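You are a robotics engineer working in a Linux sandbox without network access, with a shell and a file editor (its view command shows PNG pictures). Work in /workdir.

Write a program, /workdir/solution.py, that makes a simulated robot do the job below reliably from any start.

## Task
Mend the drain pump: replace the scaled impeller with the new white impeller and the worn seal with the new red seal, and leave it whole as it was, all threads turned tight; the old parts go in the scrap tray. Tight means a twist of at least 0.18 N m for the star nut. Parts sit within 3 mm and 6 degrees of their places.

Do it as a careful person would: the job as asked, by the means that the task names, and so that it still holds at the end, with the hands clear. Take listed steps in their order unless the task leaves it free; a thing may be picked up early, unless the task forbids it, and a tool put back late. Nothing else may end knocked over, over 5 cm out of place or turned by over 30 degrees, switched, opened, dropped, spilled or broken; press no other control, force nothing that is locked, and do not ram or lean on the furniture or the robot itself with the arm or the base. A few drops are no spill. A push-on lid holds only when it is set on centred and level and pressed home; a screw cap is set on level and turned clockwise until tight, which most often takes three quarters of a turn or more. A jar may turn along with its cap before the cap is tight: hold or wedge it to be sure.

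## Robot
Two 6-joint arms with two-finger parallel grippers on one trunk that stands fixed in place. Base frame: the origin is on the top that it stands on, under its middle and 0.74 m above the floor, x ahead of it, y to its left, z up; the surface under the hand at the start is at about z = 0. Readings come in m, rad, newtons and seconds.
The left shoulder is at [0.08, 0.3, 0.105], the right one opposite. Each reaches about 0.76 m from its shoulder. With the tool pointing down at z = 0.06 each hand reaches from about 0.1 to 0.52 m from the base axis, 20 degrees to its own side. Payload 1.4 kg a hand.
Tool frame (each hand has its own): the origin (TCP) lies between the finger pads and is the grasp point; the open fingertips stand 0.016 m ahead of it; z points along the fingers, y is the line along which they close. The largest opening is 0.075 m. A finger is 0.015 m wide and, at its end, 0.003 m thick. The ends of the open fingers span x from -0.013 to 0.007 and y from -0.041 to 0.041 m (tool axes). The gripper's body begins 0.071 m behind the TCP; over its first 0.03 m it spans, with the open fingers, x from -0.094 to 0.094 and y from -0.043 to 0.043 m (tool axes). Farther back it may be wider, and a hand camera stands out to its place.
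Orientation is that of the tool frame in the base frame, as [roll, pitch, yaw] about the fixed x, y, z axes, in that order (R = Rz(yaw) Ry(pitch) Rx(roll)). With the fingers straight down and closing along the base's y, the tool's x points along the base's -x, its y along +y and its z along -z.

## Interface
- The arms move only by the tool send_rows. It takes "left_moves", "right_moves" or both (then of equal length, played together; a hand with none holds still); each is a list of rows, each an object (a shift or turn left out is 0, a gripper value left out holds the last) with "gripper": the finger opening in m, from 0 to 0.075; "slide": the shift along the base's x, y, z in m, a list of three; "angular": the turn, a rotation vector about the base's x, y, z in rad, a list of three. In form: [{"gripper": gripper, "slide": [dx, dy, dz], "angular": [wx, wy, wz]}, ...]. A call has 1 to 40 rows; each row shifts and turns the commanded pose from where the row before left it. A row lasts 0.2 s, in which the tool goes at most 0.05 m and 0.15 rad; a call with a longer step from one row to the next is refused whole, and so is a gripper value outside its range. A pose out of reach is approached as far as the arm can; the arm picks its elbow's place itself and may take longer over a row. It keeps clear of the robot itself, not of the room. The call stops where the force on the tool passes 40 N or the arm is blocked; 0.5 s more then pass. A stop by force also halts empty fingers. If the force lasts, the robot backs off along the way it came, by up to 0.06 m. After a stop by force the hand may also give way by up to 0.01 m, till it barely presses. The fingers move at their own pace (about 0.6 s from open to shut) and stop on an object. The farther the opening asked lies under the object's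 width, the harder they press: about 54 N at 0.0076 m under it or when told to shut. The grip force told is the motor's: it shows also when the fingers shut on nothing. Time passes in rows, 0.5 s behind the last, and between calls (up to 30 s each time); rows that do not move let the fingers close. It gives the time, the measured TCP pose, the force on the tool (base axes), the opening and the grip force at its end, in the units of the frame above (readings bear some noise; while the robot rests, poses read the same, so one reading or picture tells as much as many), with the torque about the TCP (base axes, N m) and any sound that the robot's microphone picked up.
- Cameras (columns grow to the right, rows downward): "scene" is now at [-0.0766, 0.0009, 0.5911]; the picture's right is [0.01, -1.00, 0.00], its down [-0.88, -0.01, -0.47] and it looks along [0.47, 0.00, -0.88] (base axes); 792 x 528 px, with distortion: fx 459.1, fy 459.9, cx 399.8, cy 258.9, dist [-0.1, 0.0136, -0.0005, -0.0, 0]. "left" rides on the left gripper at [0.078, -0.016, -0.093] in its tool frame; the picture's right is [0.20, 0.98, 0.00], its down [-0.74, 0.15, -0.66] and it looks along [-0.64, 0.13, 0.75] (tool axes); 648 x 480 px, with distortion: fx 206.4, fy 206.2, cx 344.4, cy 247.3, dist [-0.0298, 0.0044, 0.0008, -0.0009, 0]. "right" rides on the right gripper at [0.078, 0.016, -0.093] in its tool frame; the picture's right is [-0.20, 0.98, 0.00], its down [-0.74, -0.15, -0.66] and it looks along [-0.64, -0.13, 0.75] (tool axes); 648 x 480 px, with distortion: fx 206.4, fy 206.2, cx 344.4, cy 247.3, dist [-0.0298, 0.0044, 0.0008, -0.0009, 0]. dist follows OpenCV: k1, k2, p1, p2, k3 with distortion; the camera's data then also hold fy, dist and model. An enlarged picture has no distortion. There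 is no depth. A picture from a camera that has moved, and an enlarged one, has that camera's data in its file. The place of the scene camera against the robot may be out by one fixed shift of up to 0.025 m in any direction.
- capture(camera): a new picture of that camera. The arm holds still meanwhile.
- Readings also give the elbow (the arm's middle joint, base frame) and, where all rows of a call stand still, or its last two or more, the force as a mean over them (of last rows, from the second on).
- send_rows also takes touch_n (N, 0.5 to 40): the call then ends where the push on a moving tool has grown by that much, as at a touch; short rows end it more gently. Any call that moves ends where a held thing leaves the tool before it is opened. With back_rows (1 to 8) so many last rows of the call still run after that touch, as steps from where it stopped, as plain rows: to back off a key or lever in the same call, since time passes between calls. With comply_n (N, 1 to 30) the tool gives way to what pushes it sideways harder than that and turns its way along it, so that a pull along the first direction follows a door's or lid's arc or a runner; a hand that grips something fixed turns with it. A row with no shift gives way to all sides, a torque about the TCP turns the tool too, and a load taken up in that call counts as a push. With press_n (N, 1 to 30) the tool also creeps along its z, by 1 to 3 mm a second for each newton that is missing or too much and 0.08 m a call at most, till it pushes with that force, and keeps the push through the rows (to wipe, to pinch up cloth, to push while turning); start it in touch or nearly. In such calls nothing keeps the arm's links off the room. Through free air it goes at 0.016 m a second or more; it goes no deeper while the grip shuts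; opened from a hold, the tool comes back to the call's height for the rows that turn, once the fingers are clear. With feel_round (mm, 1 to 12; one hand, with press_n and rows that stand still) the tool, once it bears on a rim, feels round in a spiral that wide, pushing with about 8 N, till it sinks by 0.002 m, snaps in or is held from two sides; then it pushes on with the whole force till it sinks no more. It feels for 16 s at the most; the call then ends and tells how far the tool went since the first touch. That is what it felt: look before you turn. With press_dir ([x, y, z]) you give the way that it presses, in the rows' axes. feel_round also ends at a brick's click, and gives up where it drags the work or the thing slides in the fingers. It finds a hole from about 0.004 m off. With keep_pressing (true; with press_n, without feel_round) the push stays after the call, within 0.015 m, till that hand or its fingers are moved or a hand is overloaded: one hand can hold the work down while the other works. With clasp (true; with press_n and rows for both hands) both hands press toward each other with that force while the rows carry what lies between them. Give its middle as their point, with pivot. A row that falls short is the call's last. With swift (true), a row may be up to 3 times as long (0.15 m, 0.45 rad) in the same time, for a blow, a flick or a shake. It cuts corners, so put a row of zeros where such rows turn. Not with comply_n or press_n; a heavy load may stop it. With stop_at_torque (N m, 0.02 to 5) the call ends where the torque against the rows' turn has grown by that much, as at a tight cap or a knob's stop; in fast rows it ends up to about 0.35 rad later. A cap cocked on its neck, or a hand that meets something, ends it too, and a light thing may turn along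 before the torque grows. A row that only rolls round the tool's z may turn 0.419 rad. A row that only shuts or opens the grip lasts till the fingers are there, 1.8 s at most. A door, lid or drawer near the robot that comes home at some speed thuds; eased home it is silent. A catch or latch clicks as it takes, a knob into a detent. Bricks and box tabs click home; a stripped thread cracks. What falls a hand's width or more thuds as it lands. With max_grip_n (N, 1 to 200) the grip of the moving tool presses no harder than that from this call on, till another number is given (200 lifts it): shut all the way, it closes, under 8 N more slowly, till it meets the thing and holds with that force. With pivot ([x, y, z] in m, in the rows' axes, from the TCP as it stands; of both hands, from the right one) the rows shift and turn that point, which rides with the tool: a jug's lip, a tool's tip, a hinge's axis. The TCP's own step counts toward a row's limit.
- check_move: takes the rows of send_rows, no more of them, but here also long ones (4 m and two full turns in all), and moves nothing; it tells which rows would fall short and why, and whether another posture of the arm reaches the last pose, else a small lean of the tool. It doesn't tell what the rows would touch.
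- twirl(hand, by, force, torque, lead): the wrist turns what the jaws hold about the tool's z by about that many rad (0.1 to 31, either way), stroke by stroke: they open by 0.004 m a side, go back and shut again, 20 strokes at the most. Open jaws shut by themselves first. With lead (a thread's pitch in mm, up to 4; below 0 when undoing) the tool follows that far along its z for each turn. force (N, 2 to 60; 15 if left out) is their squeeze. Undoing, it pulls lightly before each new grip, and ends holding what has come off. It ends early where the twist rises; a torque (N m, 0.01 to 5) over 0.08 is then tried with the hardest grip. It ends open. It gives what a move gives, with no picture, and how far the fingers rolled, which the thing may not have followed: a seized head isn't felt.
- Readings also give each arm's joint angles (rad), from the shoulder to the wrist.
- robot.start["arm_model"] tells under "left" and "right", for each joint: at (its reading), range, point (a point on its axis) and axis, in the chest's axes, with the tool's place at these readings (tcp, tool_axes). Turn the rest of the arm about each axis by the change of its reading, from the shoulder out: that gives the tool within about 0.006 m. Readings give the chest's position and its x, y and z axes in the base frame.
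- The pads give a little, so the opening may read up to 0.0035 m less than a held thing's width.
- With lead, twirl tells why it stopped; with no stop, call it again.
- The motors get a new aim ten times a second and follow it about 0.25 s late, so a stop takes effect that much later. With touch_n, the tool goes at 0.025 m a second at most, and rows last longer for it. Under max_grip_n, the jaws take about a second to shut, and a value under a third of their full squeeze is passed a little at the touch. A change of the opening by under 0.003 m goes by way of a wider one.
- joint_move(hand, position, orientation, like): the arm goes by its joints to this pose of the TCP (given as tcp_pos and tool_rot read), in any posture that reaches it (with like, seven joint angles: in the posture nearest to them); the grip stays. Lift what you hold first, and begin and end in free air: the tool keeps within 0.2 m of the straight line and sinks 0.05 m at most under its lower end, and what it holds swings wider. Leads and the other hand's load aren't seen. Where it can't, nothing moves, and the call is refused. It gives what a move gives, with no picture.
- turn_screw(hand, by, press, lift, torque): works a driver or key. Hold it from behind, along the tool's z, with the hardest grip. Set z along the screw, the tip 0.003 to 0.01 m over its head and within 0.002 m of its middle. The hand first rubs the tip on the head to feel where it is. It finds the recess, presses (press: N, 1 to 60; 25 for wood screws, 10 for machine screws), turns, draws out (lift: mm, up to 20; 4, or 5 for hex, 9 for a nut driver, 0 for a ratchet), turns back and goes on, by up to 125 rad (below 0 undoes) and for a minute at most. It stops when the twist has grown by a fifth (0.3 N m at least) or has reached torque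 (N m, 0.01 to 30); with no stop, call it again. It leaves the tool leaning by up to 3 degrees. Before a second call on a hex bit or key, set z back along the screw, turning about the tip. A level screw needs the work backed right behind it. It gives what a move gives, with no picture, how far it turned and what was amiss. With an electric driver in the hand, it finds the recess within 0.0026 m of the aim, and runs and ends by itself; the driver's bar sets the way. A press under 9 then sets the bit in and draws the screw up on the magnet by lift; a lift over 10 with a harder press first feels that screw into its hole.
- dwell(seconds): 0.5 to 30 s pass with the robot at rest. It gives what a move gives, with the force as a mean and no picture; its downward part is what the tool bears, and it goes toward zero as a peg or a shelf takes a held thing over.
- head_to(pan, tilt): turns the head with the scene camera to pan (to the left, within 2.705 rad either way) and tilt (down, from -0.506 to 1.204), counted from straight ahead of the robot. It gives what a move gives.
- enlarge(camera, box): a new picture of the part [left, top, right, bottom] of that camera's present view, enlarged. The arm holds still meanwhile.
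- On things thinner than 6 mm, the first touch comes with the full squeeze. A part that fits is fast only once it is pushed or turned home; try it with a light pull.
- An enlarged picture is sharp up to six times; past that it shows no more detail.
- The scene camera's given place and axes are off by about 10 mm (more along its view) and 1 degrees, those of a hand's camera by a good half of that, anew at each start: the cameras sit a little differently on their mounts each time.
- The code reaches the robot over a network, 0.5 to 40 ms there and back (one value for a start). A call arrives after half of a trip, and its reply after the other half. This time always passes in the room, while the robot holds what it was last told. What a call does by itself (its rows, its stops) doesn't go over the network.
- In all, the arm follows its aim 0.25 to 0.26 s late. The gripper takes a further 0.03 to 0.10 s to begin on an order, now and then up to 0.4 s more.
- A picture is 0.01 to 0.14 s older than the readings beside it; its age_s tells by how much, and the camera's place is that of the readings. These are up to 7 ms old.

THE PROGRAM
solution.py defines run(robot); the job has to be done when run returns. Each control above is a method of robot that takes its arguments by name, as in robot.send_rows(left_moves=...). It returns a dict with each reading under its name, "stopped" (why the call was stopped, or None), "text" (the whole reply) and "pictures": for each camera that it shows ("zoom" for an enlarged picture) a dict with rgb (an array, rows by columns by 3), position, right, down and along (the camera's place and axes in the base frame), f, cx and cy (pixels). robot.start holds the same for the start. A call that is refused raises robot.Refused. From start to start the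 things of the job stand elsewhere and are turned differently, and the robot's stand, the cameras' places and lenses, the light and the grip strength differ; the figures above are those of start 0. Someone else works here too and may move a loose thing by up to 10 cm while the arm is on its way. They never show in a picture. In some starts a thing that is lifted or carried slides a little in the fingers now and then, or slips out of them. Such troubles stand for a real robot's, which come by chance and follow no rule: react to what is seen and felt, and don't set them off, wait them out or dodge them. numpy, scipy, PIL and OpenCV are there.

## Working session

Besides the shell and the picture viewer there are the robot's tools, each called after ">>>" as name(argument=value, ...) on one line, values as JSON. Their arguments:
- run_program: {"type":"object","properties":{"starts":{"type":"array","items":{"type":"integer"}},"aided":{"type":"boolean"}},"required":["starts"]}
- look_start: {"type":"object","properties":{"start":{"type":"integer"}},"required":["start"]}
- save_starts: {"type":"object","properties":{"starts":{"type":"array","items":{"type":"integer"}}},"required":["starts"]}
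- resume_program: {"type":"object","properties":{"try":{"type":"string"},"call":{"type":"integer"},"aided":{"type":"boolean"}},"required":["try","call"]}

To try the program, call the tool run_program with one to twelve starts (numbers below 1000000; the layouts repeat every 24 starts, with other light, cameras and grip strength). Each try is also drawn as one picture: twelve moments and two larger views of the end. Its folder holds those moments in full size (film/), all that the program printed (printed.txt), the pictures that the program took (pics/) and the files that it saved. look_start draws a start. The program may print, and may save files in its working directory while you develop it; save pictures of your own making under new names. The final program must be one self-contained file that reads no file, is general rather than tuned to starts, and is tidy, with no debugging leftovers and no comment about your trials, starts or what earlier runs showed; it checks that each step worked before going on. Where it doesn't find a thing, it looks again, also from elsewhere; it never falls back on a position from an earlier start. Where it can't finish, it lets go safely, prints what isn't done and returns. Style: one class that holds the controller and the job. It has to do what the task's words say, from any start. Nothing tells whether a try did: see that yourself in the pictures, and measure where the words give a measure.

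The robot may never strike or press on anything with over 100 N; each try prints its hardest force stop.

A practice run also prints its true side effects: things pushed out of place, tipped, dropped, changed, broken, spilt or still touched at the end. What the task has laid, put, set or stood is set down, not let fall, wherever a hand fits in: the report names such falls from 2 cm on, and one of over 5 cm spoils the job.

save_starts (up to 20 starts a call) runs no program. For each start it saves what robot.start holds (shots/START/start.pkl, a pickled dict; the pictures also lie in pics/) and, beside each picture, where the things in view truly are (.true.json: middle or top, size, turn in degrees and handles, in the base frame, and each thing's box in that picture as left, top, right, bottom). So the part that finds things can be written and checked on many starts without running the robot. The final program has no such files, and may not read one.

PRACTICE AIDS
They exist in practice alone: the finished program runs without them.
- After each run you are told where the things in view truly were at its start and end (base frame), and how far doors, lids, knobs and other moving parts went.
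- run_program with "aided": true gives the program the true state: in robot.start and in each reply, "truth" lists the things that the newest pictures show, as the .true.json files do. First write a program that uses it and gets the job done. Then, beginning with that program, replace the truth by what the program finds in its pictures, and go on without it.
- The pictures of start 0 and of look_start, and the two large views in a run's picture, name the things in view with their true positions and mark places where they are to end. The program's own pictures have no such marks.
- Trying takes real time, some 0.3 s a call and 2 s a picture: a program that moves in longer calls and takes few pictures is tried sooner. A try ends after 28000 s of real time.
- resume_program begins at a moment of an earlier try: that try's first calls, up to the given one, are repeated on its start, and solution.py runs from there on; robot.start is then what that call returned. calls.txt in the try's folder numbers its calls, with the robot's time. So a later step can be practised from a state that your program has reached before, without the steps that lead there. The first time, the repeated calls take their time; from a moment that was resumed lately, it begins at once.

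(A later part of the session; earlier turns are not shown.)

```bash
cd /workdir; sed -n 781,1136p src/e_job.py
```

```text
    def find_dropped(self, name):
        """Find a part that has got lost: it may have fallen into its seat, or anywhere round about."""
        share = 0
        self.fallen.add(name)
        if np.linalg.norm(self.where[name][:2, 3] - self.pump[:2, 3]) < 160:
            self.use(self.main)
            self.travel(self.over(self.pump[:3, 3], 30), 75)
            seen, share = self.sight_fitted(name, self.seat_for(name, self.where[name]))
            self.note("fallen on seat", share, self.off_seat(name, seen), self.true(name))  #D
        if share > 0.6:
            self.where[name] = seen
        else:
            self.hunt(name)
        self.dropped = None
        if self.off_seat(name, self.where[name])[0] < 4 and not tipped(self.where[name]):
            self.fitted.append(name)
            self.fallen.remove(name)

    def take_loose(self, name, goal):
        part = PARTS[name][0]
        for _ in range(5):
            tool, planned = self.plan_grip(name, goal), self.where[name]
            self.travel(raised(backed(tool, 30), 40), self.hold[OPENING])
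            if self.relocate(name):
                break
        else:
            raise LookupError(f"the {name} does not stay in one place")
        on_part = shift_of(part, planned, self.where[name]) @ tool
        self.tried += [on_part] * (name in self.fallen)
        for height in (30, 0):
            self.move(self.eased(self.hand, backed(on_part, height)))
            if not self.sight_loose(name):
                raise LookupError(f"the {name} is not where it was")
            on_part = shift_of(part, planned, self.where[name]) @ tool
        if np.linalg.norm(on_part[:3, 3] - self.tool()[:3, 3]) > 1.5:
            self.correct(self.tool(), on_part)
        if part is SEAL and planned[2, 3] < 14 and not tipped(planned):
            self.lower(9)
        self.squeeze(name)
        self.lift_off(name, 30)

    def set_down(self, where):
        """Lower the held part until it is borne, let go and draw back."""
        name, part = self.held, PARTS[self.held][0]
        ground = footing(part, self.grasp, self.hold)
        self.move(raised(upright(where[:3, 3], yaw_of(nearest_turn(part, where, self.tool() @ ground))) @ inverse(ground), 9))
        if not self.lower(30):
            raise LookupError(f"nothing bears the {name}")
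        place = self.tool() @ ground
        if min(place[2, 3], self.tool()[2, 3] - FINGERTIP) > where[2, 3] + 8:
            self.free[np.hypot(*np.ix_(MAP_X - where[0, 3], MAP_Y - where[1, 3])) < 30] = False
            raise LookupError(f"something is in the way of the {name}")
        self.note("set down", name, place[:3, 3], "lag %.1f" % self.lag(), self.reading[self.hand + "_ft_force"])  #D
        self.where[name] = settled(part, upright((*place[:2, 3], where[2, 3]), yaw_of(place)) @ inverse(ground) @ self.grasp, 0.3)
        self.move(raised(self.aim(), self.lag() - 1))
        self.release(self.hold[OPENING])
        self.rise(30)

    def place_is_free(self, where):
        """Look at the table under the held part, and put on the map whatever stands there."""
        cells = patch(MAP_X, MAP_Y, 0)
        body = apply(where, np.vstack([PARTS[self.held][0]["body"] * (scale, scale, 0) for scale in (0.3, 0.7, 1)]))
        near = np.flatnonzero(np.linalg.norm(cells - where[:3, 3], axis=1) < 90)
        near = near[np.linalg.norm(cells[near, None] - body, axis=2).min(1) < 10]
        view = self.look_at(cells[near], "park")
        points = apply(inverse(view["camera"]), cells[near])
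        taken = colour_at(view, colour_map(view, "table"), cells[near]) < 0.2
        for solids, placed in self.hiders(view, None) + [(PARTS[self.held][0]["solids"], self.eye[self.hand] @ self.grasp)]:
            taken &= ~hidden(apply(inverse(placed), points), inverse(placed)[:3, 3], solids, -4)
        self.note("place taken", taken.sum(), len(taken))  #D
        if taken.sum() > 5:
            self.free.flat[near[taken]] = False
        return taken.sum() <= 5

    def park(self):
        name = self.held
        for _ in range(5):
            where, tool = next((place for place in self.parking_places(name) if self.allowed(place[1])), (None, None))
            if where is None:
                break
            self.note("park", name, where[:3, 3], wrist_of(self.arms[self.hand], tool))  #D
            self.travel(raised(tool, 70))
            self.sight_held()
            if self.place_is_free(where):
                self.set_down(where)
                if not self.sight_loose(name):
                    self.rise(40)
                    self.relocate(name)
                elif not tipped(self.where[name]):
                    self.fallen.discard(name)
                return
        raise RuntimeError(f"there is no free place for the {name}")

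    def tray_place(self, name):
        tray = self.where["scrap tray"]
        return upright((*tray[:2, 3], 4), wrapped(yaw_of(tray), np.pi)) @ pose((30 if name == "worn seal" else -35, 0, 0))

    def put_in_tray(self):
        name = self.held
        for _ in range(4):
            ways = self.placings(self.hand, name, self.grasp, self.hold, self.tray_place(name), 30)
            tool = next((tool for _, tool in ways[:12] if self.allowed(tool)), None)
            if tool is None:
                break
            place = self.tray_place(name)
            self.travel(raised(tool, 110))
            if self.relocate("scrap tray"):
                self.sight_held()
                self.move(raised(tool, 45), 15)
                if self.sight_loose("scrap tray"):
                    return self.set_down(min((self.tray_place(other) for other in ("worn seal", None)),
                                             key=lambda where: np.linalg.norm(where[:3, 3] - place[:3, 3])))
        raise LookupError(f"the {name} cannot be brought to the tray")

    # ------------------------------------------------------------ fitting

    def off_seat(self, name, seen):
        """How far a part is from its seat: sideways, upward, and the larger of its lean and its wrong turn."""
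        gap = twist_of(inverse(self.seat_for(name, seen)) @ seen)
        return np.linalg.norm(gap[:2]), gap[2], max(np.linalg.norm(gap[3:5]), abs(gap[5]))

    def seat_for(self, name, seen):
        return nearest_turn(PARTS[name][0], self.pump @ PARTS[name][1], seen)

    def line_up(self, height):
        """Bring the held part over its seat, by what the pictures show."""
        name = self.held
        for attempt in range(8):
            seen = self.held_over_pump()
            aside, above, askew = self.off_seat(name, seen)
            self.note("line up %.1f" % height, twist_of(inverse(self.seat_for(name, seen)) @ seen) * [1, 1, 1, 57, 57, 57])  #D
            if aside < 0.8 + 0.15 * attempt and abs(above - height) < 2.5 and askew < 0.015 + 0.003 * attempt:
                return
            self.correct(seen, raised(self.seat_for(name, seen), height))

    def insert(self, depth):
        """Lower the held part onto the pump until it is no more than depth above its seat."""
        name = self.held
        part, seat = PARTS[name]
        if part is NUT:
            straight = self.hand == self.main and lean_of(self.grasp @ pose(rotation=DOWN)) < 0.09
            ways = [(0, self.on_stud(name, 0, EASY_ROLL))] if straight else []
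        else:
            ways = self.placings(self.hand, name, self.grasp, self.hold, self.pump @ seat, self.rise_for(name, True))
        tool = next((tool for _, tool in ways[:12] if self.allowed(tool)), None)
        if tool is None:
            raise LookupError(f"the {name} cannot be brought to the pump in this grip")
        self.travel(raised(tool, part["entry"] + 12))
        for _ in range(3):
            self.line_up(part["entry"] + 3)
            for attempt in range(3):
                self.lower(part["entry"] + 15)
                seen = self.held_over_pump()
                aside, above, askew = self.off_seat(name, seen)
                self.note("inserted", name, "aside %.1f above %.1f askew %.1f" % (aside, above, askew * 57), self.reading[self.hand + "_ft_force"])  #D
                if above < depth + 1.3 and aside < 2.2 and askew < 0.06:
                    return
                if attempt < 2:
                    self.wiggle(3 + attempt)
            self.rise(self.lag() + part["entry"] + 4 - above, 4)
        raise LookupError(f"the {name} does not go home")

    def wiggle(self, radius):
        """Circle the hand, pressing as it is, so that a part which has caught on an edge slips in."""
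        aim = self.aim()
        angles = np.linspace(0, 4 * np.pi, 25)
        sizes = radius * np.sin(angles / 4)
        self.play([pose((r * np.cos(a), r * np.sin(a), 0)) @ aim @ upright((0, 0, 0), 0.008 * r * np.sin(1.5 * a))
                   for a, r in zip(angles, sizes)] + [raised(aim, 4)])

    def fit(self, name):
        """Put a part into its seat, let go and see that it stays there."""
        self.take_to_fit(name)
        self.insert(0)
        self.move(pose(self.tool()[:3, 3] - (0, 0, 1), self.aim()[:3, :3]))
        self.release(self.hold[OPENING])
        self.fitted.append(name)
        self.where[name] = self.pump @ PARTS[name][1]
        self.rise(30)
        seen, share = self.sight_fitted(name, self.where[name])
        aside, above, askew = self.off_seat(name, seen)
        self.note("fitted", name, "q%.2f aside %.1f above %.1f askew %.1f" % (share, aside, above, askew * 57), self.true(name))  #D
        if share < 0.5 or aside > 2.4 or above > 2 or askew > 0.085:
            self.lose(name, "does not sit in its seat")

    def sight_fitted(self, name, expected):
        """Measure closely a part on the pump, against the pump."""
        camera = self.look_at_pump("fitted")["camera"]
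        view = self.look_at(apply(expected, self.extent(name)), "part")
        view["camera"] = camera
        fit = self.sight_part(view, name, expected, (1.5, 2, 0.03))
        if fit[1] < 0.7:
            fit = max(fit, self.sight_part(view, name, expected, (4, 6, 0.15), 24), key=lambda item: item[1])
        return fit

    # ------------------------------------------------------------ the nuts

    def on_stud(self, name, height, roll):
        """The tool round a nut that is height above its seat."""
        position = (self.pump @ PARTS[name][1])[:3, 3] + (0, 0, NUT["grip"] + height)
        return tool_at(self.arms[self.hand], position, (0, 0, roll)) @ pose((NUT["behind"], 0, 0))

    def swing(self, name, height, last, step, lead=0.0):
        """Poses round a nut from the present roll to the last, rising by lead with each turn."""
        first = wrist_of(self.arms[self.hand], self.aim())[2]
        return [self.on_stud(name, height + lead * (roll - first) / (2 * np.pi), roll)
                for roll in np.linspace(first, last, int(abs(last - first) / step) + 2)[1:]]

    def nut_height(self, name, expected):
        seen, share = self.sight_fitted(name, raised(self.pump @ PARTS[name][1], expected))
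        aside, above, askew = self.off_seat(name, seen)
        self.note("nut q%.2f aside %.1f above %.1f askew %.1f" % (share, aside, above, askew * 57), self.true(name))  #D
        if share < 0.5 or aside > 4:
            self.lose(name, "is not on its stud")
        self.where[name] = raised(self.pump @ PARTS[name][1], above)
        return above

    def straddle(self, name):
        """Bring the open fingers round a nut on its stud; gives the nut's height above its seat."""
        self.use(self.main)
        self.hold = NUT["holds"][0]
        self.travel(self.on_stud(name, 30, EASY_ROLL), self.hold[OPENING])
        height = self.nut_height(name, self.off_seat(name, self.where[name])[1])
        self.move(self.on_stud(name, height, EASY_ROLL))
        self.look_at_pump()
        self.move(self.on_stud(name, height, EASY_ROLL))
        return height

    def roll_to(self, name, height, roll):
        """Let go of a nut and roll the fingers round it."""
        self.play([36] + self.swing(name, height, roll, 0.36), swift=True)
        self.take_up_slack(0.4)

    def pull_frees(self):
        """Pull lightly at the gripped nut; it stays up if it is off the thread."""
        aim, before = self.aim(), self.tool()[2, 3]
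        self.move(raised(aim, 10), 3)
        self.note("pull %.1f" % (self.tool()[2, 3] - before), self.reading[self.hand + "_ft_force"])  #D
        if self.tool()[2, 3] - before > 3.5:
            return True
        self.move(aim, 3)
        return False

    def unscrew(self, name):
        height = self.straddle(name)
        for stroke in range(30):
            last = STROKE if height < 5.1 else EASY_ROLL
            self.roll_to(name, height, -STROKE)
            self.squeeze(name, GRIP_FORCE if stroke else FIRM_GRIP_FORCE)
            self.play(self.swing(name, height, last, 0.4 if stroke else 0.2, PITCH), swift=True)
            height = min(height + PITCH * (last + STROKE) / (2 * np.pi), 7.0)
            if last == EASY_ROLL and self.pull_frees():
                self.where[name] = self.tool() @ pose((-NUT["behind"], 0, NUT["grip"]), DOWN)
                return self.lift_off(name, 12)
        raise RuntimeError(f"the {name} does not come off")

    def screw_on(self, name):
        """Set a nut on its stud and run it down until it is snug."""
        if name in self.fitted:
            height = self.straddle(name)
        else:
            self.take_to_fit(name)
            self.insert(6.5)
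            height, self.held = 6.5, None
            self.fitted.append(name)
            self.where[name] = raised(self.pump @ PARTS[name][1], height)
        for stroke in range(24):
            self.squeeze(name)
            rows = self.swing(name, height - 3, -STROKE, 0.29 if stroke else 0.14, PITCH)
            stopped = self.play(rows, swift=True, stop_at_torque=SNUG if height < 1.5 else 2 * SNUG)
            self.note("stroke", stroke, bool(stopped), self.reading[self.hand + "_ft_force"], self.reading[self.hand + "_moment"]) if stopped else None  #D
            height = max(height - PITCH * STROKE / np.pi, 0)
            if stopped or stroke % 3 == 2:
                self.roll_to(name, height, EASY_ROLL)
                height = self.nut_height(name, height)
                if stopped and height < 1.2:
                    return self.rise(30)
            self.roll_to(name, height, STROKE)
        self.unscrew(name)
        raise LookupError(f"the {name} does not run down its thread")

    def tighten(self, name):
        """Turn a nut slowly, in a firm grip, until it resists with well over the twist that counts as tight."""
        height = self.straddle(name)
        self.roll_to(name, height, 1.0)
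        self.squeeze(name, FIRM_GRIP_FORCE)
        stopped = self.play(self.swing(name, height, -1.0, 0.052), stop_at_torque=TIGHT)
        self.note("tighten", bool(stopped), "roll %.2f" % wrist_of(self.arms[self.hand], self.aim())[2], self.reading[self.hand + "_moment"])  #D
        self.release(self.hold[OPENING])
        self.rise(30)
        if "torque" not in str(stopped) or self.nut_height(name, 0) > 1.2:
            raise LookupError(f"the {name} is not tight")

    # ------------------------------------------------------------ the whole job

    def take_off(self, name):
        if name in self.fitted or self.dropped == name:
            self.take(name)
            self.park()

    def scrap(self, name):
        self.take(name, self.tray_place(name))
        self.put_in_tray()

    def get_clear(self):
        """After a mishap, set down what is still held and bring the hand up, empty and open."""
        if self.held:
            self.park()
        else:
            self.play([max(self.width() + 12, 30) if self.width() < 63 else 75])
        self.travel(raised(self.aim(), max(0, TRAVEL_HEIGHT - self.aim()[2, 3])), 75)

    def steps(self):
        return ([("look the bench over", self.survey)]
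                + [(f"take off the {name}", self.take_off, name) for name in NUTS + ["clamp ring", "housing"]]
                + [(f"scrap the {name}", self.scrap, name) for name in ("worn seal", "scaled impeller")]
                + [(f"fit the {name}", self.fit, name) for name in ("white impeller", "red seal", "housing", "clamp ring")]
                + [(f"screw on the {name}", self.screw_on, name) for name in NUTS]
                + [(f"tighten the {name}", self.tighten, name) for name in NUTS]
                + [("clear the hands", self.rest)])

    def persist(self, step, *arguments):
        """Do a step, getting clear and beginning it again after each mishap."""
        for attempt in range(6):
            try:
                if attempt:
                    self.get_clear()
                return step(*arguments)
            except (LookupError, self.robot.Refused) as mishap:
                self.note("MISHAP", repr(mishap), self.true(None))  #D
                self.bug(mishap)  #D
                reason = mishap
        raise RuntimeError(reason)

    def work(self):
        steps = self.steps()
        try:
            while steps:
                if self.skip(steps[0][0]):  #D
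                    steps.pop(0)  #D
                    continue  #D
                self.persist(*steps[0][1:])
                steps.pop(0)
        except RuntimeError as reason:
            self.note("GIVE UP", reason)  #D
            print(f"Stopped because {reason}. Not done: {', '.join(step[0] for step in steps)}.")
            try:
                self.get_clear()
                self.rest()
            except (LookupError, RuntimeError, self.robot.Refused) as reason:
                print(f"The hand could not be cleared: {reason}.")


def run(robot):
    PumpRepair(robot).work()
```

```bash
cd /workdir; ls runs | tail -14; for r in runs/022*; do echo "== $r"; grep -n "place taken\|FATAL\|GIVE UP" $r/out.txt | awk '!/place taken [0-5] /' | head -20; done; cat dev/fset.py | head -60
```

```text
021_start68
021_start69
022_start70
022_start71
022_start72
022_start73
022_start74
022_start75
022_start76
022_start77
022_start78
022_start79
022_start80
022_start81
== runs/022_start70
== runs/022_start71
114:353/748 place taken 21 155
117:357/757 place taken 12 155
120:361/763 place taken 18 151
123:365/770 place taken 36 155
126:369/777 place taken 24 151
127:369/777 FATAL there is no free place for the white impeller TRUE [282, -565, 96] yaw 138.0 tilt 1
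128:369/777 GIVE UP there is no free place for the white impeller
131:373/788 place taken 35 155
134:377/797 place taken 23 157
137:381/805 place taken 27 155
140:385/813 place taken 35 159
143:390/826 place taken 23 155
== runs/022_start72
178:518/900 place taken 60 369
181:523/914 place taken 54 365
== runs/022_start73
740:3062/14609 FATAL the third nut is not where it was TRUE [169, -753, 13] yaw -119.0 tilt 180
== runs/022_start74
81:265/553 place taken 12 363
84:269/558 place taken 11 363
87:273/565 place taken 12 363
90:277/569 place taken 12 363
93:281/575 place taken 12 363
94:281/575 FATAL there is no free place for the housing TRUE [320, 358, 100] yaw -7.0 tilt 93
95:281/575 GIVE UP there is no free place for the housing
98:285/579 place taken 12 363
101:289/583 place taken 12 363
104:293/587 place taken 12 363
107:297/591 place taken 12 363
110:301/596 place taken 12 363
== runs/022_start75
136:391/732 place taken 50 151
139:395/739 place taken 45 151
142:399/747 place taken 56 155
145:403/752 place taken 50 155
148:407/761 place taken 44 155
149:407/761 FATAL there is no free place for the scaled impeller 
150:407/761 GIVE UP there is no free place for the scaled impeller
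153:411/766 place taken 53 155
156:415/772 place taken 54 151
159:419/778 place taken 49 157
162:423/785 place taken 62 159
165:427/790 place taken 53 155
== runs/022_start76
139:496/1216 FATAL the white impeller is nowhere to be seen TRUE [147, -375, 17] yaw -67.0 tilt 74
178:573/1364 place taken 64 365
181:577/1373 place taken 111 369
184:581/1381 place taken 96 369
187:585/1390 place taken 108 363
190:589/1401 place taken 56 364
191:589/1401 FATAL there is no free place for the housing TRUE [84, -619, 94] yaw 76.0 tilt 6
192:589/1401 GIVE UP there is no free place for the housing
195:593/1406 place taken 104 368
198:598/1417 place taken 76 365
201:602/1425 place taken 134 369
204:607/1439 place taken 67 368
207:611/1445 place taken 102 367
== runs/022_start77
179:511/860 place taken 14 363
182:515/869 place taken 17 355
185:519/873 place taken 31 363
188:523/880 place taken 29 367
189:523/880 FATAL there is no free place for the housing TRUE [50, -71, 98] yaw -80.0 tilt 1
190:523/880 GIVE UP there is no free place for the housing
== runs/022_start78
== runs/022_start79
== runs/022_start80
131:371/753 FATAL the left arm was stopped: stopped in row 9 (left hand): the arm was blocked (hand on something outside); the commanded pose is now the measured one TRUE [290, -106, 38] yaw -45.0 tilt 81
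132:371/753 GIVE UP the left arm was stopped: stopped in row 9 (left hand): the arm was blocked (hand on something outside); the commanded pose is now the measured one
== runs/022_start81
# data set of pictures that show a fallen part, with its true centre and tilt
import sys
__name__='x'; sys.argv=['x','x']; exec(open('/workdir/dev/show.py').read())
KEY=lambda n:{"housing":"pump housing"}.get(n,"star nut" if "nut" in n else n)
def cases(prefixes):
    out=[]
    for p in prefixes:
        for d in sorted(glob.glob('/workdir/runs/'+p+'*')):
            P=run_pics(d); e=pickle.load(open(d+'/end.pkl','rb')); lines=open(d+'/out.txt').read().split('\n')
            slips=[int(x.split('/')[0]) for x in lines if 'MISHAP' in x and 'slipped out' in x]
            for n0 in slips:
                ks=[k for k in sorted(P) if k>n0]; name=job_of(P[ks[0]]).dropped
                if name is None: continue
                mine=[]
                for k in ks:
                    j=job_of(P[k])
                    if j.held or k>n0+70: break
                    T=[t for t in P[k]['truth'] or [] if t['name']==KEY(name)]
                    if 'nut' in name: T=[t for t in T if all(np.linalg.norm(np.array(t['centre'][:2])*1e3-j.where[o][:2,3])>22 for o in NUTS if o!=name)]
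                    if T: mine.append((k,P[k],T[0]))
                out.append(dict(run=d[-11:],n0=n0,name=name,pics=mine,free=e['free'],tall=e['tall']))
    return out
if 0: pass
```

```bash
cd /workdir; cat dev/show.py dev/multi.py; python3 dev/multi.py 022_start71:353 022_start74:265 022_start75:391 022_start76:577 022_start77:519 022_start72:518
```

```text
# usage: show.py run n1 n2 ... [cols=3] [w=520] [raw=1] ; n = call numbers (log length incl. base); overlays believed state
import sys
exec(open('/workdir/dev/u2.py').read())
exec(compile(open('/workdir/src/e_job.py').read(),'e_job','exec'))
opt=dict(a.split('=') for a in sys.argv[2:] if '=' in a); d='/workdir/runs/'+sys.argv[1]
def run_pics(d):
    L=pickle.load(open(d+'/log.pkl','rb')); fs=[f for f in sorted(glob.glob(d+'/pics/*.png'),key=lambda f:int(os.path.basename(f).split('_')[0])) if not os.path.basename(f).startswith('000')]
    base=pickle.load(open(d+'/end.pkl','rb'))['base']; P=[(i+1+base,l) for i,l in enumerate(L) if l['pics']]
    fs=fs[len(fs)-len(P):]
    for (n,l),f in zip(P,fs): l['file']=f
    return dict(P)
def job_of(l):
    j=PumpRepair.__new__(PumpRepair); j.__dict__.update(pickle.loads(l['job'])); j.__dict__.setdefault('fallen',set()); j.note=lambda *a: print(*a); return j
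def view_at(l):
    j=job_of(l); p=dict(l['pics']['zoom']); p['rgb']=np.array(Image.open(l['file']).convert('RGB'))
    class R:
        def enlarge(s,**k): return dict(pictures=dict(zoom=p))
    j.robot=R(); return j,j.picture(l['k']['camera'],l['k']['box'])
if __name__=='__main__':
    P=run_pics(d); ims=[]; w=int(opt.get('w',520))
    for n in [int(a) for a in sys.argv[2:] if '=' not in a]:
        n=max(k for k in P if k<=n); l=P[n]; j,v=view_at(l); items=[]
        if 'raw' not in opt and j.pump is not None:
            if l['tag'] in('pump','align','seated','fitted','nut','calib'): j.sight_pump(v)
            into=inverse(v['camera'])
            items=[(PUMP,into@j.pump,j.hiders(v,'pump'))]+[(PARTS[k][0],into@T,j.hiders(v,k)) for k,T in j.where.items() if k!=j.held and 'inner' not in opt and (k not in j.fitted or k==j.fitted[-1])]
            if j.held: j.sight_held(v); items.append((PARTS[j.held][0],j.eye[j.hand]@j.grasp,j.hiders(v,j.held)))
        im=draw(v,items,w/v['rgb'].shape[1]); cv2.putText(im,'%d %s'%(n,l['tag']),(4,16),0,.55,(255,255,0),2); ims.append(im)
    sheet(ims,int(opt.get('cols',3)))
# multi.py run:call ... [w=400] [cols=3]  raw pictures from several runs
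import sys
A=sys.argv[1:]; __name__='x'; sys.argv=['x','x']; exec(open('/workdir/dev/show.py').read())
opt=dict(a.split('=') for a in A if '=' in a); ims=[]; w=int(opt.get('w',400)); cache={}
for a in A:
    if '=' in a: continue
    r,n=a.split(':'); P=cache.setdefault(r,None) or run_pics('/workdir/runs/'+r); cache[r]=P; n=max(k for k in P if k<=int(n))
    im=np.array(Image.open(P[n]['file']).convert('RGB')); im=cv2.resize((255*(im/255)**.8).astype(np.uint8),(w,w*im.shape[0]//im.shape[1]),interpolation=cv2.INTER_AREA)
    cv2.putText(im,'%s %d %s'%(r[-2:],n,P[n]['tag']),(4,16),0,.55,(255,255,0),2); ims.append(im)
sheet(ims,int(opt.get('cols',3)))
```

View /workdir/v/a.png

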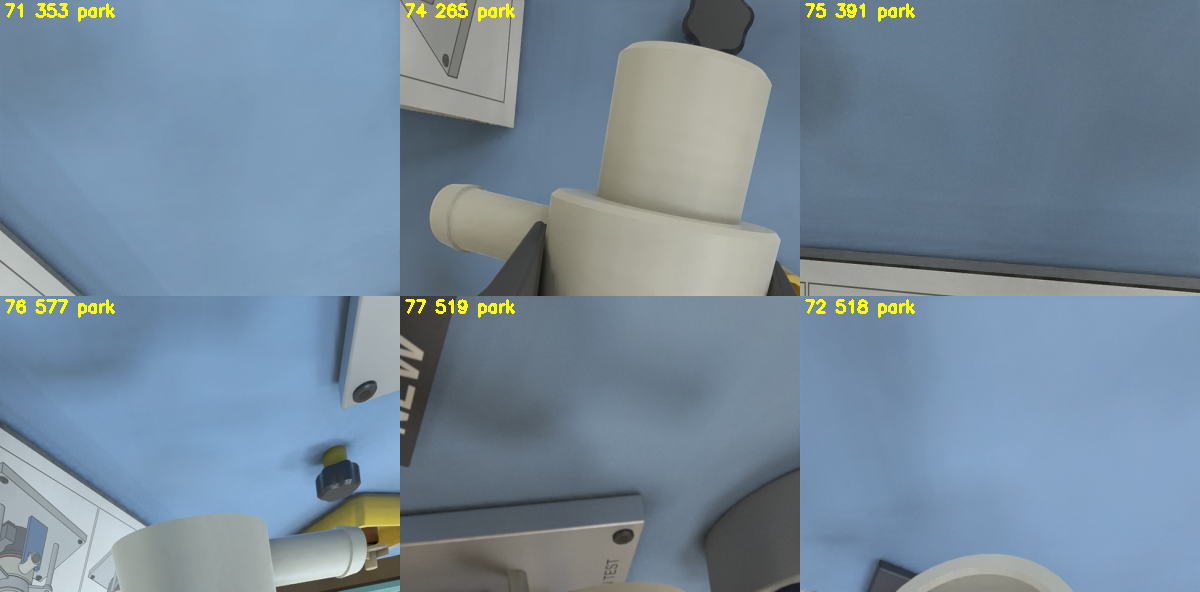

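```bash
cd /workdir; grep -n "MISHAP" runs/022_start73/out.txt | head -8; n=$(grep -n "MISHAP" runs/022_start73/out.txt | head -1 | cut -d: -f1); sed -n "$((n-3)),$((n+50))p" runs/022_start73/out.txt | cut -c1-200
```

```text
131:384/620 MISHAP LookupError('the housing has slipped out of the fingers') 
237:648/1048 MISHAP LookupError('the third nut has slipped out of the fingers') 
420:1545/6059 MISHAP LookupError('the third nut does not stay in one place') 
575:2298/10314 MISHAP LookupError('the third nut does not stay in one place') 
724:3040/14564 MISHAP LookupError('the third nut does not stay in one place') 
731:3051/14595 MISHAP LookupError('the third nut is not where it was') 
739:3062/14609 MISHAP LookupError('the third nut is not where it was') 
377/608 standing q0.95 [-0.  -0.1 -0.2  0.1 -1.  -0. ] 
381/614 held q0.89 moved [ 0.9 -1.2  0.2  0.  -1.1 -0.7]
382/614 TEST DROP housing 8 35 [ 240.9 -498.5  185. ]
384/620 MISHAP LookupError('the housing has slipped out of the fingers') 
391/633 inspect housing [ 256.5 -533.1   14. ] [np.float64(0.0)] 0.75 [ 246.6 -524.5   27.4] 96.44 TRUE [248, -501, 22] yaw -69.0 tilt 97
392/633 plan housing right -75.3 [ 0.4 -0.6  1. ] (0, 46, 35.5, 52)
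394/670 standing q0.86 [-1.2  1.5 -0.6  1.   0.   0. ] TRUE [248, -501, 22] yaw -69.0 tilt 97
396/672 standing q0.84 [-0.3  0.1  0.3  0.1  0.  -0.1] TRUE [248, -501, 22] yaw -69.0 tilt 97
398/675 standing q0.79 [-0.2  0.4  0.1 -0.1  0.  -0. ] TRUE [248, -501, 22] yaw -69.0 tilt 97
401/680 held q0.94 moved [-0.8  0.3 -0.6 -0.4 -0.8  0.1]
402/680 park housing [ 236. -340.    0.] [ 0.9 -0.4 -2. ]
405/690 held q0.91 moved [-0.1  0.   0.1  0.   0.   0.1]
406/690 place taken 0 369
412/697 set down housing [ 237.6 -338.6    7.9] lag 5.5 [1.7, 1.3, 4.4]
416/700 standing q0.91 [ 2.5  5.8 -0.2  0.4 -0.9  0.9] TRUE [250, -352, 31] yaw 56.0 tilt 0
417/700 plan housing right -7.9 [ 0.   0.  -1.3] (0, 46, 35.5, 52)
419/707 relocate housing 0.77096546 [ 1.7 -1.9 -1.4] TRUE [250, -352, 31] yaw 56.0 tilt 0
421/711 standing q0.94 [-0.  -0.6  0.6  0.6 -0.3  0. ] 
423/713 standing q0.93 [ 0.2  0.   0.4  0.6 -0.2  0. ] 
426/718 held q0.89 moved [-0.2 -0.5  0.3  0.6 -0.1 -0.1]
430/729 pump q0.94 miss [-3.  -0.8 -0.4 -0.6  0.   0.2]
431/729 held q0.87 moved [-0.   0.  -0.2 -0.  -0.  -0.1]
431/729 line up 22.0 [-2.7 -1.9 30.1 -0.6 -0.1 -0.2]
433/731 pump q0.95 miss [-0.5 -0.2  0.3 -0.3 -0.  -0. ]
434/731 held q0.90 moved [ 0. -0.  0. -0. -0. -0.]
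434/731 line up 22.0 [-0.   0.8 22.3 -0.3 -0.1  0.2]
446/739 pump q0.92 miss [ 0.6 -0.4  0.2 -0.2 -0.  -0.1]
447/739 held q0.87 moved [-0.  0. -0.  0. -0.  0.]
447/739 inserted housing aside 0.4 above 0.4 askew 0.3 [-0.4, 0.0, 4.4]
451/743 pump q0.90 miss [-0.2  1.2 -0.1  0.  -0.1  0.1]
452/743 fitted housing q0.91 aside 0.4 above 0.4 askew 0.3 TRUE [167, -150, 92] yaw -90.0 tilt 0
452/743 ===== fit the clamp ring
453/743 plan clamp ring right -16.3 [ 0.   0.   0.7] (0, 11, 49.5, 64)
455/751 relocate clamp ring 0.7793495 [-0.8 -3.  -3.3] TRUE [408, -416, 9] yaw -106.0 tilt 0
457/756 standing q0.95 [-0.1 -0.   0.6 -0.6  0.2 -0.1] 
459/758 standing q0.94 [-0.6  0.8  0.3 -0.6  0.2  0. ] 
462/763 held q0.96 moved [-0.1 -0.1 -0.  -0.6  0.5  0.1]
465/768 pump q0.90 miss [ 1.1  0.7  0.5  0.3  0.  -0.2]
466/768 held q0.93 moved [-0.   0.   0.  -0.   0.1 -0. ]
466/768 line up 37.0 [-0.3  0.6 45.2  0.5  0.4 -0.3]
468/770 pump q0.95 miss [ 0.2  0.1  0.1  0.2  0.1 -0. ]
469/770 held q0.92 moved [ 0. -0. -0. -0. -0. -0.]
469/770 line up 37.0 [-0.3 -0.2 35.5 -0.   0.2 -0.1]
486/782 pump q0.96 miss [ 0.1  0.   0.3  0.1  0.   0.1]
487/782 held q0.92 moved [-0.1 -0.1  0.1 -0.2  0.3  0. ]
487/782 inserted clamp ring aside 0.7 above 0.6 askew 0.2 [1.5, 1.7, 6.1]
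491/785 pump q0.95 miss [ 0.3 -0.3 -0.3  0.1  0.   0. ]
492/785 fitted clamp ring q0.93 aside 0.6 above 0.5 askew 0.3 TRUE [199, -149, 97] yaw -90.0 tilt 0
492/785 ===== screw on the first nut
493/785 plan first nut right -0.6 [ 0.   0.   0.3] (0, 18, 25.2, 40)
495/793 relocate first nut 0.91474766 [-0.1 -7.6 -4. ] TRUE [319, -403, 13] yaw -69.0 tilt 0
497/796 standing q0.86 [-1.4  1.4  2.4 -0.1  0.5  2.3] 
499/798 standing q0.90 [ 0.2  0.4  0.3 -0.4  0.1  0.4] 
502/802 held q0.80 moved [ 0.5  0.5 -0.1 -0.1 -0.1 -0.8]
```

```bash
cd /workdir; sed -n "100,140p" runs/022_start80/out.txt | cut -c1-250; echo; sed -n "170,215p" runs/022_start72/out.txt | cut -c1-220
```

```text
321/629 held q0.86 moved [ 0.3 -0.2  0.9  0.2  0.3 -0.2]
322/629 TEST DROP scaled impeller 6 29 [ 179.2 -101.6  185. ]
324/634 MISHAP LookupError('the scaled impeller has slipped out of the fingers') 
328/640 pump q0.83 miss [-0.6  0.1 -0.2 -0.1 -0.1  0.1]
329/640 fallen on seat 0.33 (np.float64(2.494250668807748), np.float64(-0.8674611005133954), np.float64(0.04952852716139883)) TRUE [285, -116, 16] yaw -49.0 tilt 74
334/650 inspect scaled impeller [ 285.2 -107.    14. ] [np.float64(0.0)] 0.85 [ 286.  -116.4   17. ] 74.10 TRUE [285, -116, 16] yaw -49.0 tilt 74
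335/650 plan scaled impeller right -42.6 [-0.  -0.   0.1] (0, 52, 11.5, 26)
337/680 standing q0.89 [-1.7 -0.4  0.3  0.2  0.1  0.2] TRUE [285, -116, 16] yaw -49.0 tilt 74
339/683 standing q0.72 [-0.9 -1.7 -2.7  0.4 -0.1  2.9] TRUE [285, -116, 16] yaw -49.0 tilt 74
341/685 standing q0.47 [-1.2  2.4  1.8  1.9 -0.2 68.1] TRUE [285, -115, 17] yaw -45.0 tilt 76
341/685 MISHAP LookupError('the scaled impeller is not where it was') 
346/707 eye 0.98 [-5.6  0.1  6.4  0.  -0.  -0. ]
348/711 pump q0.85 miss [ 9.  21.7 -6.9  3.3 -0.6  1.6]
350/715 pump q0.85 miss [-2.7  1.6 -1.3  0.2  0.2 -0.1]
352/720 pump q0.83 miss [-0.3 -1.1  0.9  0.1 -0.1 -0.3]
353/720 plan scaled impeller left -49.4 [-0.2 -0.1 -1.3] (0, 52, 11.5, 26)
355/727 standing q0.64 [ 1.6  0.5  1.4 -0.8 -5.  12.1] TRUE [284, -113, 16] yaw -48.0 tilt 74
357/730 standing q0.74 [-0.6  0.2  0.2  0.2  0.1  5.5] TRUE [284, -113, 16] yaw -48.0 tilt 74
359/731 standing q0.79 [-0.8 -0.3  1.5  0.1 -0.2  0.3] TRUE [284, -113, 16] yaw -48.0 tilt 74
363/737 held q0.76 moved [ 1.1  0.2 -0.7  2.   1.2 89.5]
365/739 short stopped in row 7 (left hand): the force on the tool passed its limit at 40 N (the readings are from after the stop); the commanded pose is now the measured one stopped in row 7 (left hand): the force on the tool passed its limit at 40 N
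365/739 MISHAP LookupError('the left arm was stopped: stopped in row 7 (left hand): the force on the tool passed its limit at 40 N (the readings are from after the stop); the commanded pose is now the measured one') 
366/739 park scaled impeller [308.  -4.   0.] [ 0.2  0.1  1.9]
367/743 short stopped in row 7 (left hand): the force on the tool passed its limit at 44 N (the readings are from after the stop); the commanded pose is now the measured one stopped in row 7 (left hand): the force on the tool passed its limit at 44 N
367/743 MISHAP LookupError('the left arm was stopped: stopped in row 7 (left hand): the force on the tool passed its limit at 44 N (the readings are from after the stop); the commanded pose is now the measured one') 
368/743 park scaled impeller [308.  -4.   0.] [ 0.2  0.1  1.9]
369/748 short stopped in row 8 (left hand): the arm was blocked (hand on something outside); the commanded pose is now the measured one stopped in row 8 (left hand): the arm was blocked (hand on something outside); the commanded pose is now the measu
369/748 MISHAP LookupError('the left arm was stopped: stopped in row 8 (left hand): the arm was blocked (hand on something outside); the commanded pose is now the measured one') 
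370/748 park scaled impeller [308.  -4.   0.] [ 0.2  0.1  1.9]
371/753 short stopped in row 9 (left hand): the arm was blocked (hand on something outside); the commanded pose is now the measured one stopped in row 9 (left hand): the arm was blocked (hand on something outside); the commanded pose is now the measu
371/753 MISHAP LookupError('the left arm was stopped: stopped in row 9 (left hand): the arm was blocked (hand on something outside); the commanded pose is now the measured one') 
371/753 FATAL the left arm was stopped: stopped in row 9 (left hand): the arm was blocked (hand on something outside); the commanded pose is now the measured one TRUE [290, -106, 38] yaw -45.0 tilt 81
371/753 GIVE UP the left arm was stopped: stopped in row 9 (left hand): the arm was blocked (hand on something outside); the commanded pose is now the measured one
372/753 allowed left hand would fall short: row 11, 14, 15 (row 11: joint 4 at its end (1 is at the shoulder); short by 0.004 m and 0.105 rad; another posture of the 
373/753 allowed left hand would fall short: row 12, 13 (row 12: joint 4 at its end (1 is at the shoulder); short by 0.005 m and 0.105 rad; another posture of the arm 
374/753 allowed left hand would fall short: row 12 (row 12: joint 4 at its end (1 is at the shoulder); short by 0.006 m and 0.209 rad; another posture of the arm reac
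375/753 park scaled impeller [176. -28.   0.] [ 0.2 -0.   1.4]
376/758 short stopped in row 8 (left hand): the arm was blocked (hand on something outside); the commanded pose is now the measured one stopped in row 8 (left hand): the arm was blocked (hand on something outside); the commanded pose is now the measu
376/758 END real 1170

509/880 MISHAP LookupError('nothing bears the housing') 
510/880 park housing [ 236. -316.    0.] [-0.1 -0.  -1.3]
512/886 held q0.87 moved [  10.9   14.9    3.1   22.4   20.6 -154.5]
513/886 place taken 0 369
514/892 short out of reach head pan, tilt: [0.033, 1.079]
514/892 MISHAP LookupError('the right arm was stopped: out of reach') 
515/892 park housing [ 236. -316.    0.] [ 0.5 -0.2  1.2]
517/900 held q0.74 moved [ 0.1  0.1 -0.1  0.2 -0.1  0.2]
518/900 place taken 60 369
519/900 park housing [  80. -508.    0.] [-0.5 -0.  -1.6]
522/914 held q0.84 moved [  3.    1.6   0.4  -4.3  -3.1 151.9]
523/914 place taken 54 365
524/914 park housing [ 428. -268.    0.] [-0.  -0.5 -0.1]
527/927 held q0.77 moved [ 0.2  0.  -0.1 -0.1 -0.5 -0.1]
528/927 place taken 0 368
537/936 set down housing [ 429.9 -268.2   -3.5] lag 5.5 [-0.5, -0.5, 1.6]
541/939 standing q0.24 [-0.2 -3.2  4.6  3.9  0.6  0.1] TRUE [438, -276, 19] yaw 130.0 tilt 107
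543/942 standing q0.35 [-3.8 -8.   6.9  4.2 -3.4 -7. ] TRUE [438, -276, 19] yaw 130.0 tilt 107
548/952 inspect housing [ 434.7 -266.1   14. ] [np.float64(0.0)] 0.85 [ 441.4 -261.5   23.3] 107.52 TRUE [438, -276, 19] yaw 130.0 tilt 107
550/982 plan housing right -138.0 [-0.  0. -0.] (0, 46, 35.5, 52)
552/987 standing q0.84 [-0.1 -1.5 -1.6  0.1 -0.1  0. ] TRUE [438, -276, 19] yaw 130.0 tilt 107
554/990 standing q0.86 [ 1.1 -0.5  0.1 -0.   0.1 -0.1] TRUE [438, -276, 19] yaw 130.0 tilt 107
556/992 standing q0.84 [ 0.1 -0.2 -0.1  0.2  0.1  0.1] TRUE [438, -276, 19] yaw 130.0 tilt 107
560/998 held q0.88 moved [ 0.1 -0.2 -0.9  0.4  0.6 -0.6]
561/998 park housing [ 464. -244.    0.] [ 0.3  0.1  2. ]
563/1009 held q0.89 moved [-0.1 -0.   0.   0.1  0.1 -0. ]
564/1009 place taken 0 367
574/1018 set down housing [ 466.4 -243.    -6. ] lag 5.7 [-0.4, -0.3, 1.2]
578/1022 standing q0.54 [ 0.2 -5.3 -0.6  0.9 -0.3 -0.9] TRUE [472, -232, 23] yaw -148.0 tilt 90
579/1022 plan housing right -73.2 [-0.5 -0.5 -1.3] (0, 46, 35.5, 52)
582/1034 standing q0.87 [-3.2  0.9 -0.1 -1.9  0.2 -1.4] TRUE [472, -232, 23] yaw -148.0 tilt 90
584/1037 standing q0.90 [ 0.7 -0.7 -1.  -0.2 -0.3 -0.2] TRUE [472, -232, 23] yaw -148.0 tilt 90
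586/1039 standing q0.86 [ 0.  -0.2  0.7 -0.1  0.1 -0.1] TRUE [472, -232, 23] yaw -148.0 tilt 90
589/1044 held q0.92 moved [ 0.6  0.4  0.3  0.6  0.2  0.1]
590/1044 park housing [ 428. -268.    0.] [-0.9 -0.3  1.9]
593/1055 held q0.93 moved [-0.1 -0.1  0.  -0.1  0.1  0.1]
594/1055 place taken 0 363
602/1063 set down housing [ 429.7 -269.9    0.4] lag 5.4 [-0.3, 0.2, 1.9]
606/1066 standing q0.91 [ 0.2  0.5  0.2  0.   0.8  0.3] TRUE [418, -284, 31] yaw -34.0 tilt 0
607/1066 plan housing right -7.6 [ 0.   0.   0.5] (0, 46, 35.5, 52)
609/1074 relocate housing 0.9110505 [-0.4 -3.  -4.2] TRUE [418, -284, 31] yaw -34.0 tilt 0
611/1078 standing q0.95 [ 0.6  0.6  0.8  0.2  0.6  0. ] 
613/1081 standing q0.94 [ 0.4  0.4 -0.1  0.3  0.7  0.1] 
617/1086 held q0.94 moved [-0.1  1.2  0.3  0.4  0.7  0.4]
620/1091 pump q0.90 miss [ 1.4 -1.4  0.4  0.1 -0.1 -0.2]
621/1091 held q0.88 moved [-0.1  0.1  0.   0.1  0.1  0. ]
```

```bash
cd /workdir; sed -n "236,275p" runs/022_start73/out.txt | cut -c1-200; echo; sed -n "158,170p" runs/022_start72/out.txt | cut -c1-220; grep -n "in the way" -B8 runs/022_start80/out.txt | cut -c1-200;  python3 dev/multi.py 022_start80:337 022_start80:341 022_start80:355 022_start80:363 022_start72:508 022_start72:512
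```

```text
646/1042 TEST DROP third nut 7 38 [ 114.7 -545.3  185. ]
648/1048 MISHAP LookupError('the third nut has slipped out of the fingers') 
655/1060 inspect third nut [ 165.3 -502.8   14. ] [np.float64(0.0)] 0.45 TRUE [169, -753, 13] yaw -119.0 tilt 180
659/1090 inspect third nut [ 149.1 -494.1   20. ] (0, 12) 0.45 TRUE [169, -753, 13] yaw -119.0 tilt 180
663/1126 inspect third nut [  81.8 -392.7   14. ] [np.float64(0.0)] 0.45 TRUE [169, -753, 13] yaw -119.0 tilt 180
669/1161 inspect third nut [ 359.  -579.5   14. ] [np.float64(0.0)] 0.45 TRUE [169, -753, 13] yaw -119.0 tilt 180
673/1192 inspect third nut [ 381.7 -503.8   14. ] [np.float64(0.0)] 0.45 TRUE [169, -753, 13] yaw -119.0 tilt 180
679/1228 inspect third nut [ 359.1 -668.5   14. ] [np.float64(0.0)] 0.45 TRUE [169, -753, 13] yaw -119.0 tilt 180
683/1248 inspect third nut [ 158.7 -729.    14. ] [np.float64(0.0)] 0.520784 [ 161.3 -755.5   14.1] 179.00 TRUE [169, -753, 13] yaw -119.0 tilt 180
689/1292 inspect third nut [ 174.8 -453.5   14. ] [np.float64(0.0)] 0.520784 [ 161.3 -755.5   14.1] 179.00 TRUE [169, -753, 13] yaw -119.0 tilt 180
693/1328 inspect third nut [ 178.6 -517.8   14. ] [np.float64(0.0)] 0.520784 [ 161.3 -755.5   14.1] 179.00 TRUE [169, -753, 13] yaw -119.0 tilt 180
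699/1362 inspect third nut [ 539.  -290.5   14. ] [np.float64(0.0)] 0.520784 [ 161.3 -755.5   14.1] 179.00 TRUE [169, -753, 13] yaw -119.0 tilt 180
703/1380 inspect third nut [ 247.5 -222.3   26.5] [np.float64(12.5)] 0.520784 [ 161.3 -755.5   14.1] 179.00 TRUE [169, -753, 13] yaw -119.0 tilt 180
709/1407 inspect third nut [ 152.5 -166.4   26.5] [np.float64(12.5)] 0.520784 [ 161.3 -755.5   14.1] 179.00 TRUE [169, -753, 13] yaw -119.0 tilt 180
713/1432 inspect third nut [ 99.7 -79.7  26.5] [np.float64(12.5)] 0.520784 [ 161.3 -755.5   14.1] 179.00 TRUE [169, -753, 13] yaw -119.0 tilt 180
719/1464 inspect third nut [ 470.5 -311.2   14. ] [np.float64(0.0)] 0.520784 [ 161.3 -755.5   14.1] 179.00 TRUE [169, -753, 13] yaw -119.0 tilt 180
723/1491 inspect third nut [ 531.  -322.6   14. ] [np.float64(0.0)] 0.520784 [ 161.3 -755.5   14.1] 179.00 TRUE [169, -753, 13] yaw -119.0 tilt 180
726/1512 eye 0.93 [-9.8 -0.5  6.1  0.  -0.   0. ]
728/1516 pump q0.90 miss [-3.2  8.6 -4.9  1.2  1.4  1.9]
730/1520 pump q0.92 miss [-1.5  0.3 -0.8 -0.2 -0.1 -0.1]
732/1525 pump q0.91 miss [-0.2  0.2  0.6  0.2  0.1 -0.3]
739/1552 inspect third nut [  81.2 -208.3   14. ] [np.float64(0.0)] 0.520784 [ 161.3 -755.5   14.1] 179.00 TRUE [169, -753, 13] yaw -119.0 tilt 180
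743/1575 inspect third nut [ 425.6 -325.6   14. ] [np.float64(0.0)] 0.520784 [ 161.3 -755.5   14.1] 179.00 TRUE [169, -753, 13] yaw -119.0 tilt 180
751/1620 inspect third nut [ 153.4 -428.2   14. ] [np.float64(0.0)] 0.5368314 [ 147.4 -442.4   13.3] 35.33 TRUE [169, -753, 13] yaw -119.0 tilt 180
755/1655 inspect third nut [ 134.4 -386.6   14. ] [np.float64(0.0)] 0.5368314 [ 147.4 -442.4   13.3] 35.33 TRUE [169, -753, 13] yaw -119.0 tilt 180
763/1692 inspect third nut [ 213.2 -453.2   14. ] [np.float64(0.0)] 0.5368314 [ 147.4 -442.4   13.3] 35.33 TRUE [169, -753, 13] yaw -119.0 tilt 180
767/1720 inspect third nut [ 224.6 -335.8   14. ] [np.float64(0.0)] 0.5368314 [ 147.4 -442.4   13.3] 35.33 TRUE [169, -753, 13] yaw -119.0 tilt 180
775/1745 inspect third nut [ 492.5 -291.8   14. ] [np.float64(0.0)] 0.5368314 [ 147.4 -442.4   13.3] 35.33 TRUE [169, -753, 13] yaw -119.0 tilt 180
779/1769 inspect third nut [ 590.9 -265.3   14. ] [np.float64(0.0)] 0.5368314 [ 147.4 -442.4   13.3] 35.33 TRUE [169, -753, 13] yaw -119.0 tilt 180
786/1789 inspect third nut [ 589.8  299.7   14. ] [np.float64(0.0)] 0.5368314 [ 147.4 -442.4   13.3] 35.33 TRUE [169, -753, 13] yaw -119.0 tilt 180
790/1807 inspect third nut [ 241.6  447.2   14. ] [np.float64(0.0)] 0.5368314 [ 147.4 -442.4   13.3] 35.33 TRUE [169, -753, 13] yaw -119.0 tilt 180
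796/1837 inspect third nut [ 139.6  448.9   14. ] [np.float64(0.0)] 0.5368314 [ 147.4 -442.4   13.3] 35.33 TRUE [169, -753, 13] yaw -119.0 tilt 180
800/1867 inspect third nut [-34.5 452.7  14. ] [np.float64(0.0)] 0.5368314 [ 147.4 -442.4   13.3] 35.33 TRUE [169, -753, 13] yaw -119.0 tilt 180
802/1886 allowed right hand would fall short: row 8 (row 8: the arm would meet the robot's body; short by 0.011 m and 0.0 rad; no clear posture reaches the last pose f
803/1886 allowed right hand would fall short: row 8 (row 8: the arm would meet the robot's body; short by 0.01 m and 0.0 rad; no clear posture reaches the last pose fr
804/1886 plan third nut right -51.4 [-0.1 -0.3 -0.9] (0, 18, 25.2, 40)
806/1892 standing q0.43 [ 4.5  4.1 -9.3  1.4 -0.2 -1.5] TRUE [169, -753, 13] yaw -119.0 tilt 180
811/1904 inspect third nut [ 132.4 -420.2   14. ] [np.float64(0.0)] 0.5182519 [ 147.4 -440.9   15.6] 30.23 TRUE [169, -753, 13] yaw -119.0 tilt 180
815/1943 inspect third nut [ 147.4 -442.4   20. ] (0, 12) 0.5182519 [ 147.4 -440.9   15.6] 30.23 TRUE [169, -753, 13] yaw -119.0 tilt 180
819/1982 inspect third nut [ 180.  -438.5   14. ] [np.float64(0.0)] 0.5182519 [ 147.4 -440.9   15.6] 30.23 TRUE [169, -753, 13] yaw -119.0 tilt 180

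462/784 plan housing right -156.2 [-0.1 -0.3  1.6] (0, 46, 35.5, 52)
464/822 standing q0.87 [-0.6  2.   1.5  0.2 -0.1 -0.8] TRUE [328, -103, 19] yaw -107.0 tilt 107
466/824 standing q0.86 [-0.1  0.2  1.   0.   0.1 -0.1] TRUE [328, -103, 19] yaw -107.0 tilt 107
468/827 standing q0.84 [ 0.3 -0.7 -0.6 -0.1 -0.1  0.1] TRUE [328, -103, 19] yaw -107.0 tilt 107
472/833 held q0.85 moved [-4.2  0.5 -1.5 -0.2  0.5 -0.7]
473/833 park housing [ 236. -316.    0.] [-0.2  0.  -1.7]
476/847 held q0.82 moved [-0.  -0.1  0.  -0.   0.  -0.4]
477/847 place taken 0 362
491/859 MISHAP LookupError('nothing bears the housing') 
492/859 park housing [ 236. -316.    0.] [-0.1 -0.  -1.3]
494/865 held q0.37 moved [ 2.8 11.9  8.  12.  -8.8 -3.7]
495/865 place taken 0 369
509/880 MISHAP LookupError('nothing bears the housing') 
25-80/161 plan first nut right -176.5 [-0.1 -0.6 -0.2] (0, 18, 25.2, 40)
26-82/197 standing q0.70 [ 2.  -1.2 -1.8 -0.5 -0.1  0.5] TRUE [281, -254, 13] yaw 171.0 tilt 180
27-84/199 standing q0.77 [-0.2  1.   0.4 -0.8  0.8 -0.3] TRUE [281, -254, 13] yaw 171.0 tilt 180
28-86/201 standing q0.68 [-0.7 -1.3 -0.2  0.7  0.4  0.6] TRUE [281, -254, 13] yaw 171.0 tilt 180
29-89/205 held q0.81 moved [-0.1 -0.2  0.  -0.1 -0.2  0.3]
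30-90/205 park first nut [ 284. -448.    0.] [ 0.7  0.3 -1.2]
31-92/214 held q0.83 moved [-0.  -0.  -0.  -0.2  0.1 -0.5]
32-93/214 place taken 0 101
33:98/219 MISHAP LookupError('something is in the way of the first nut') 
```

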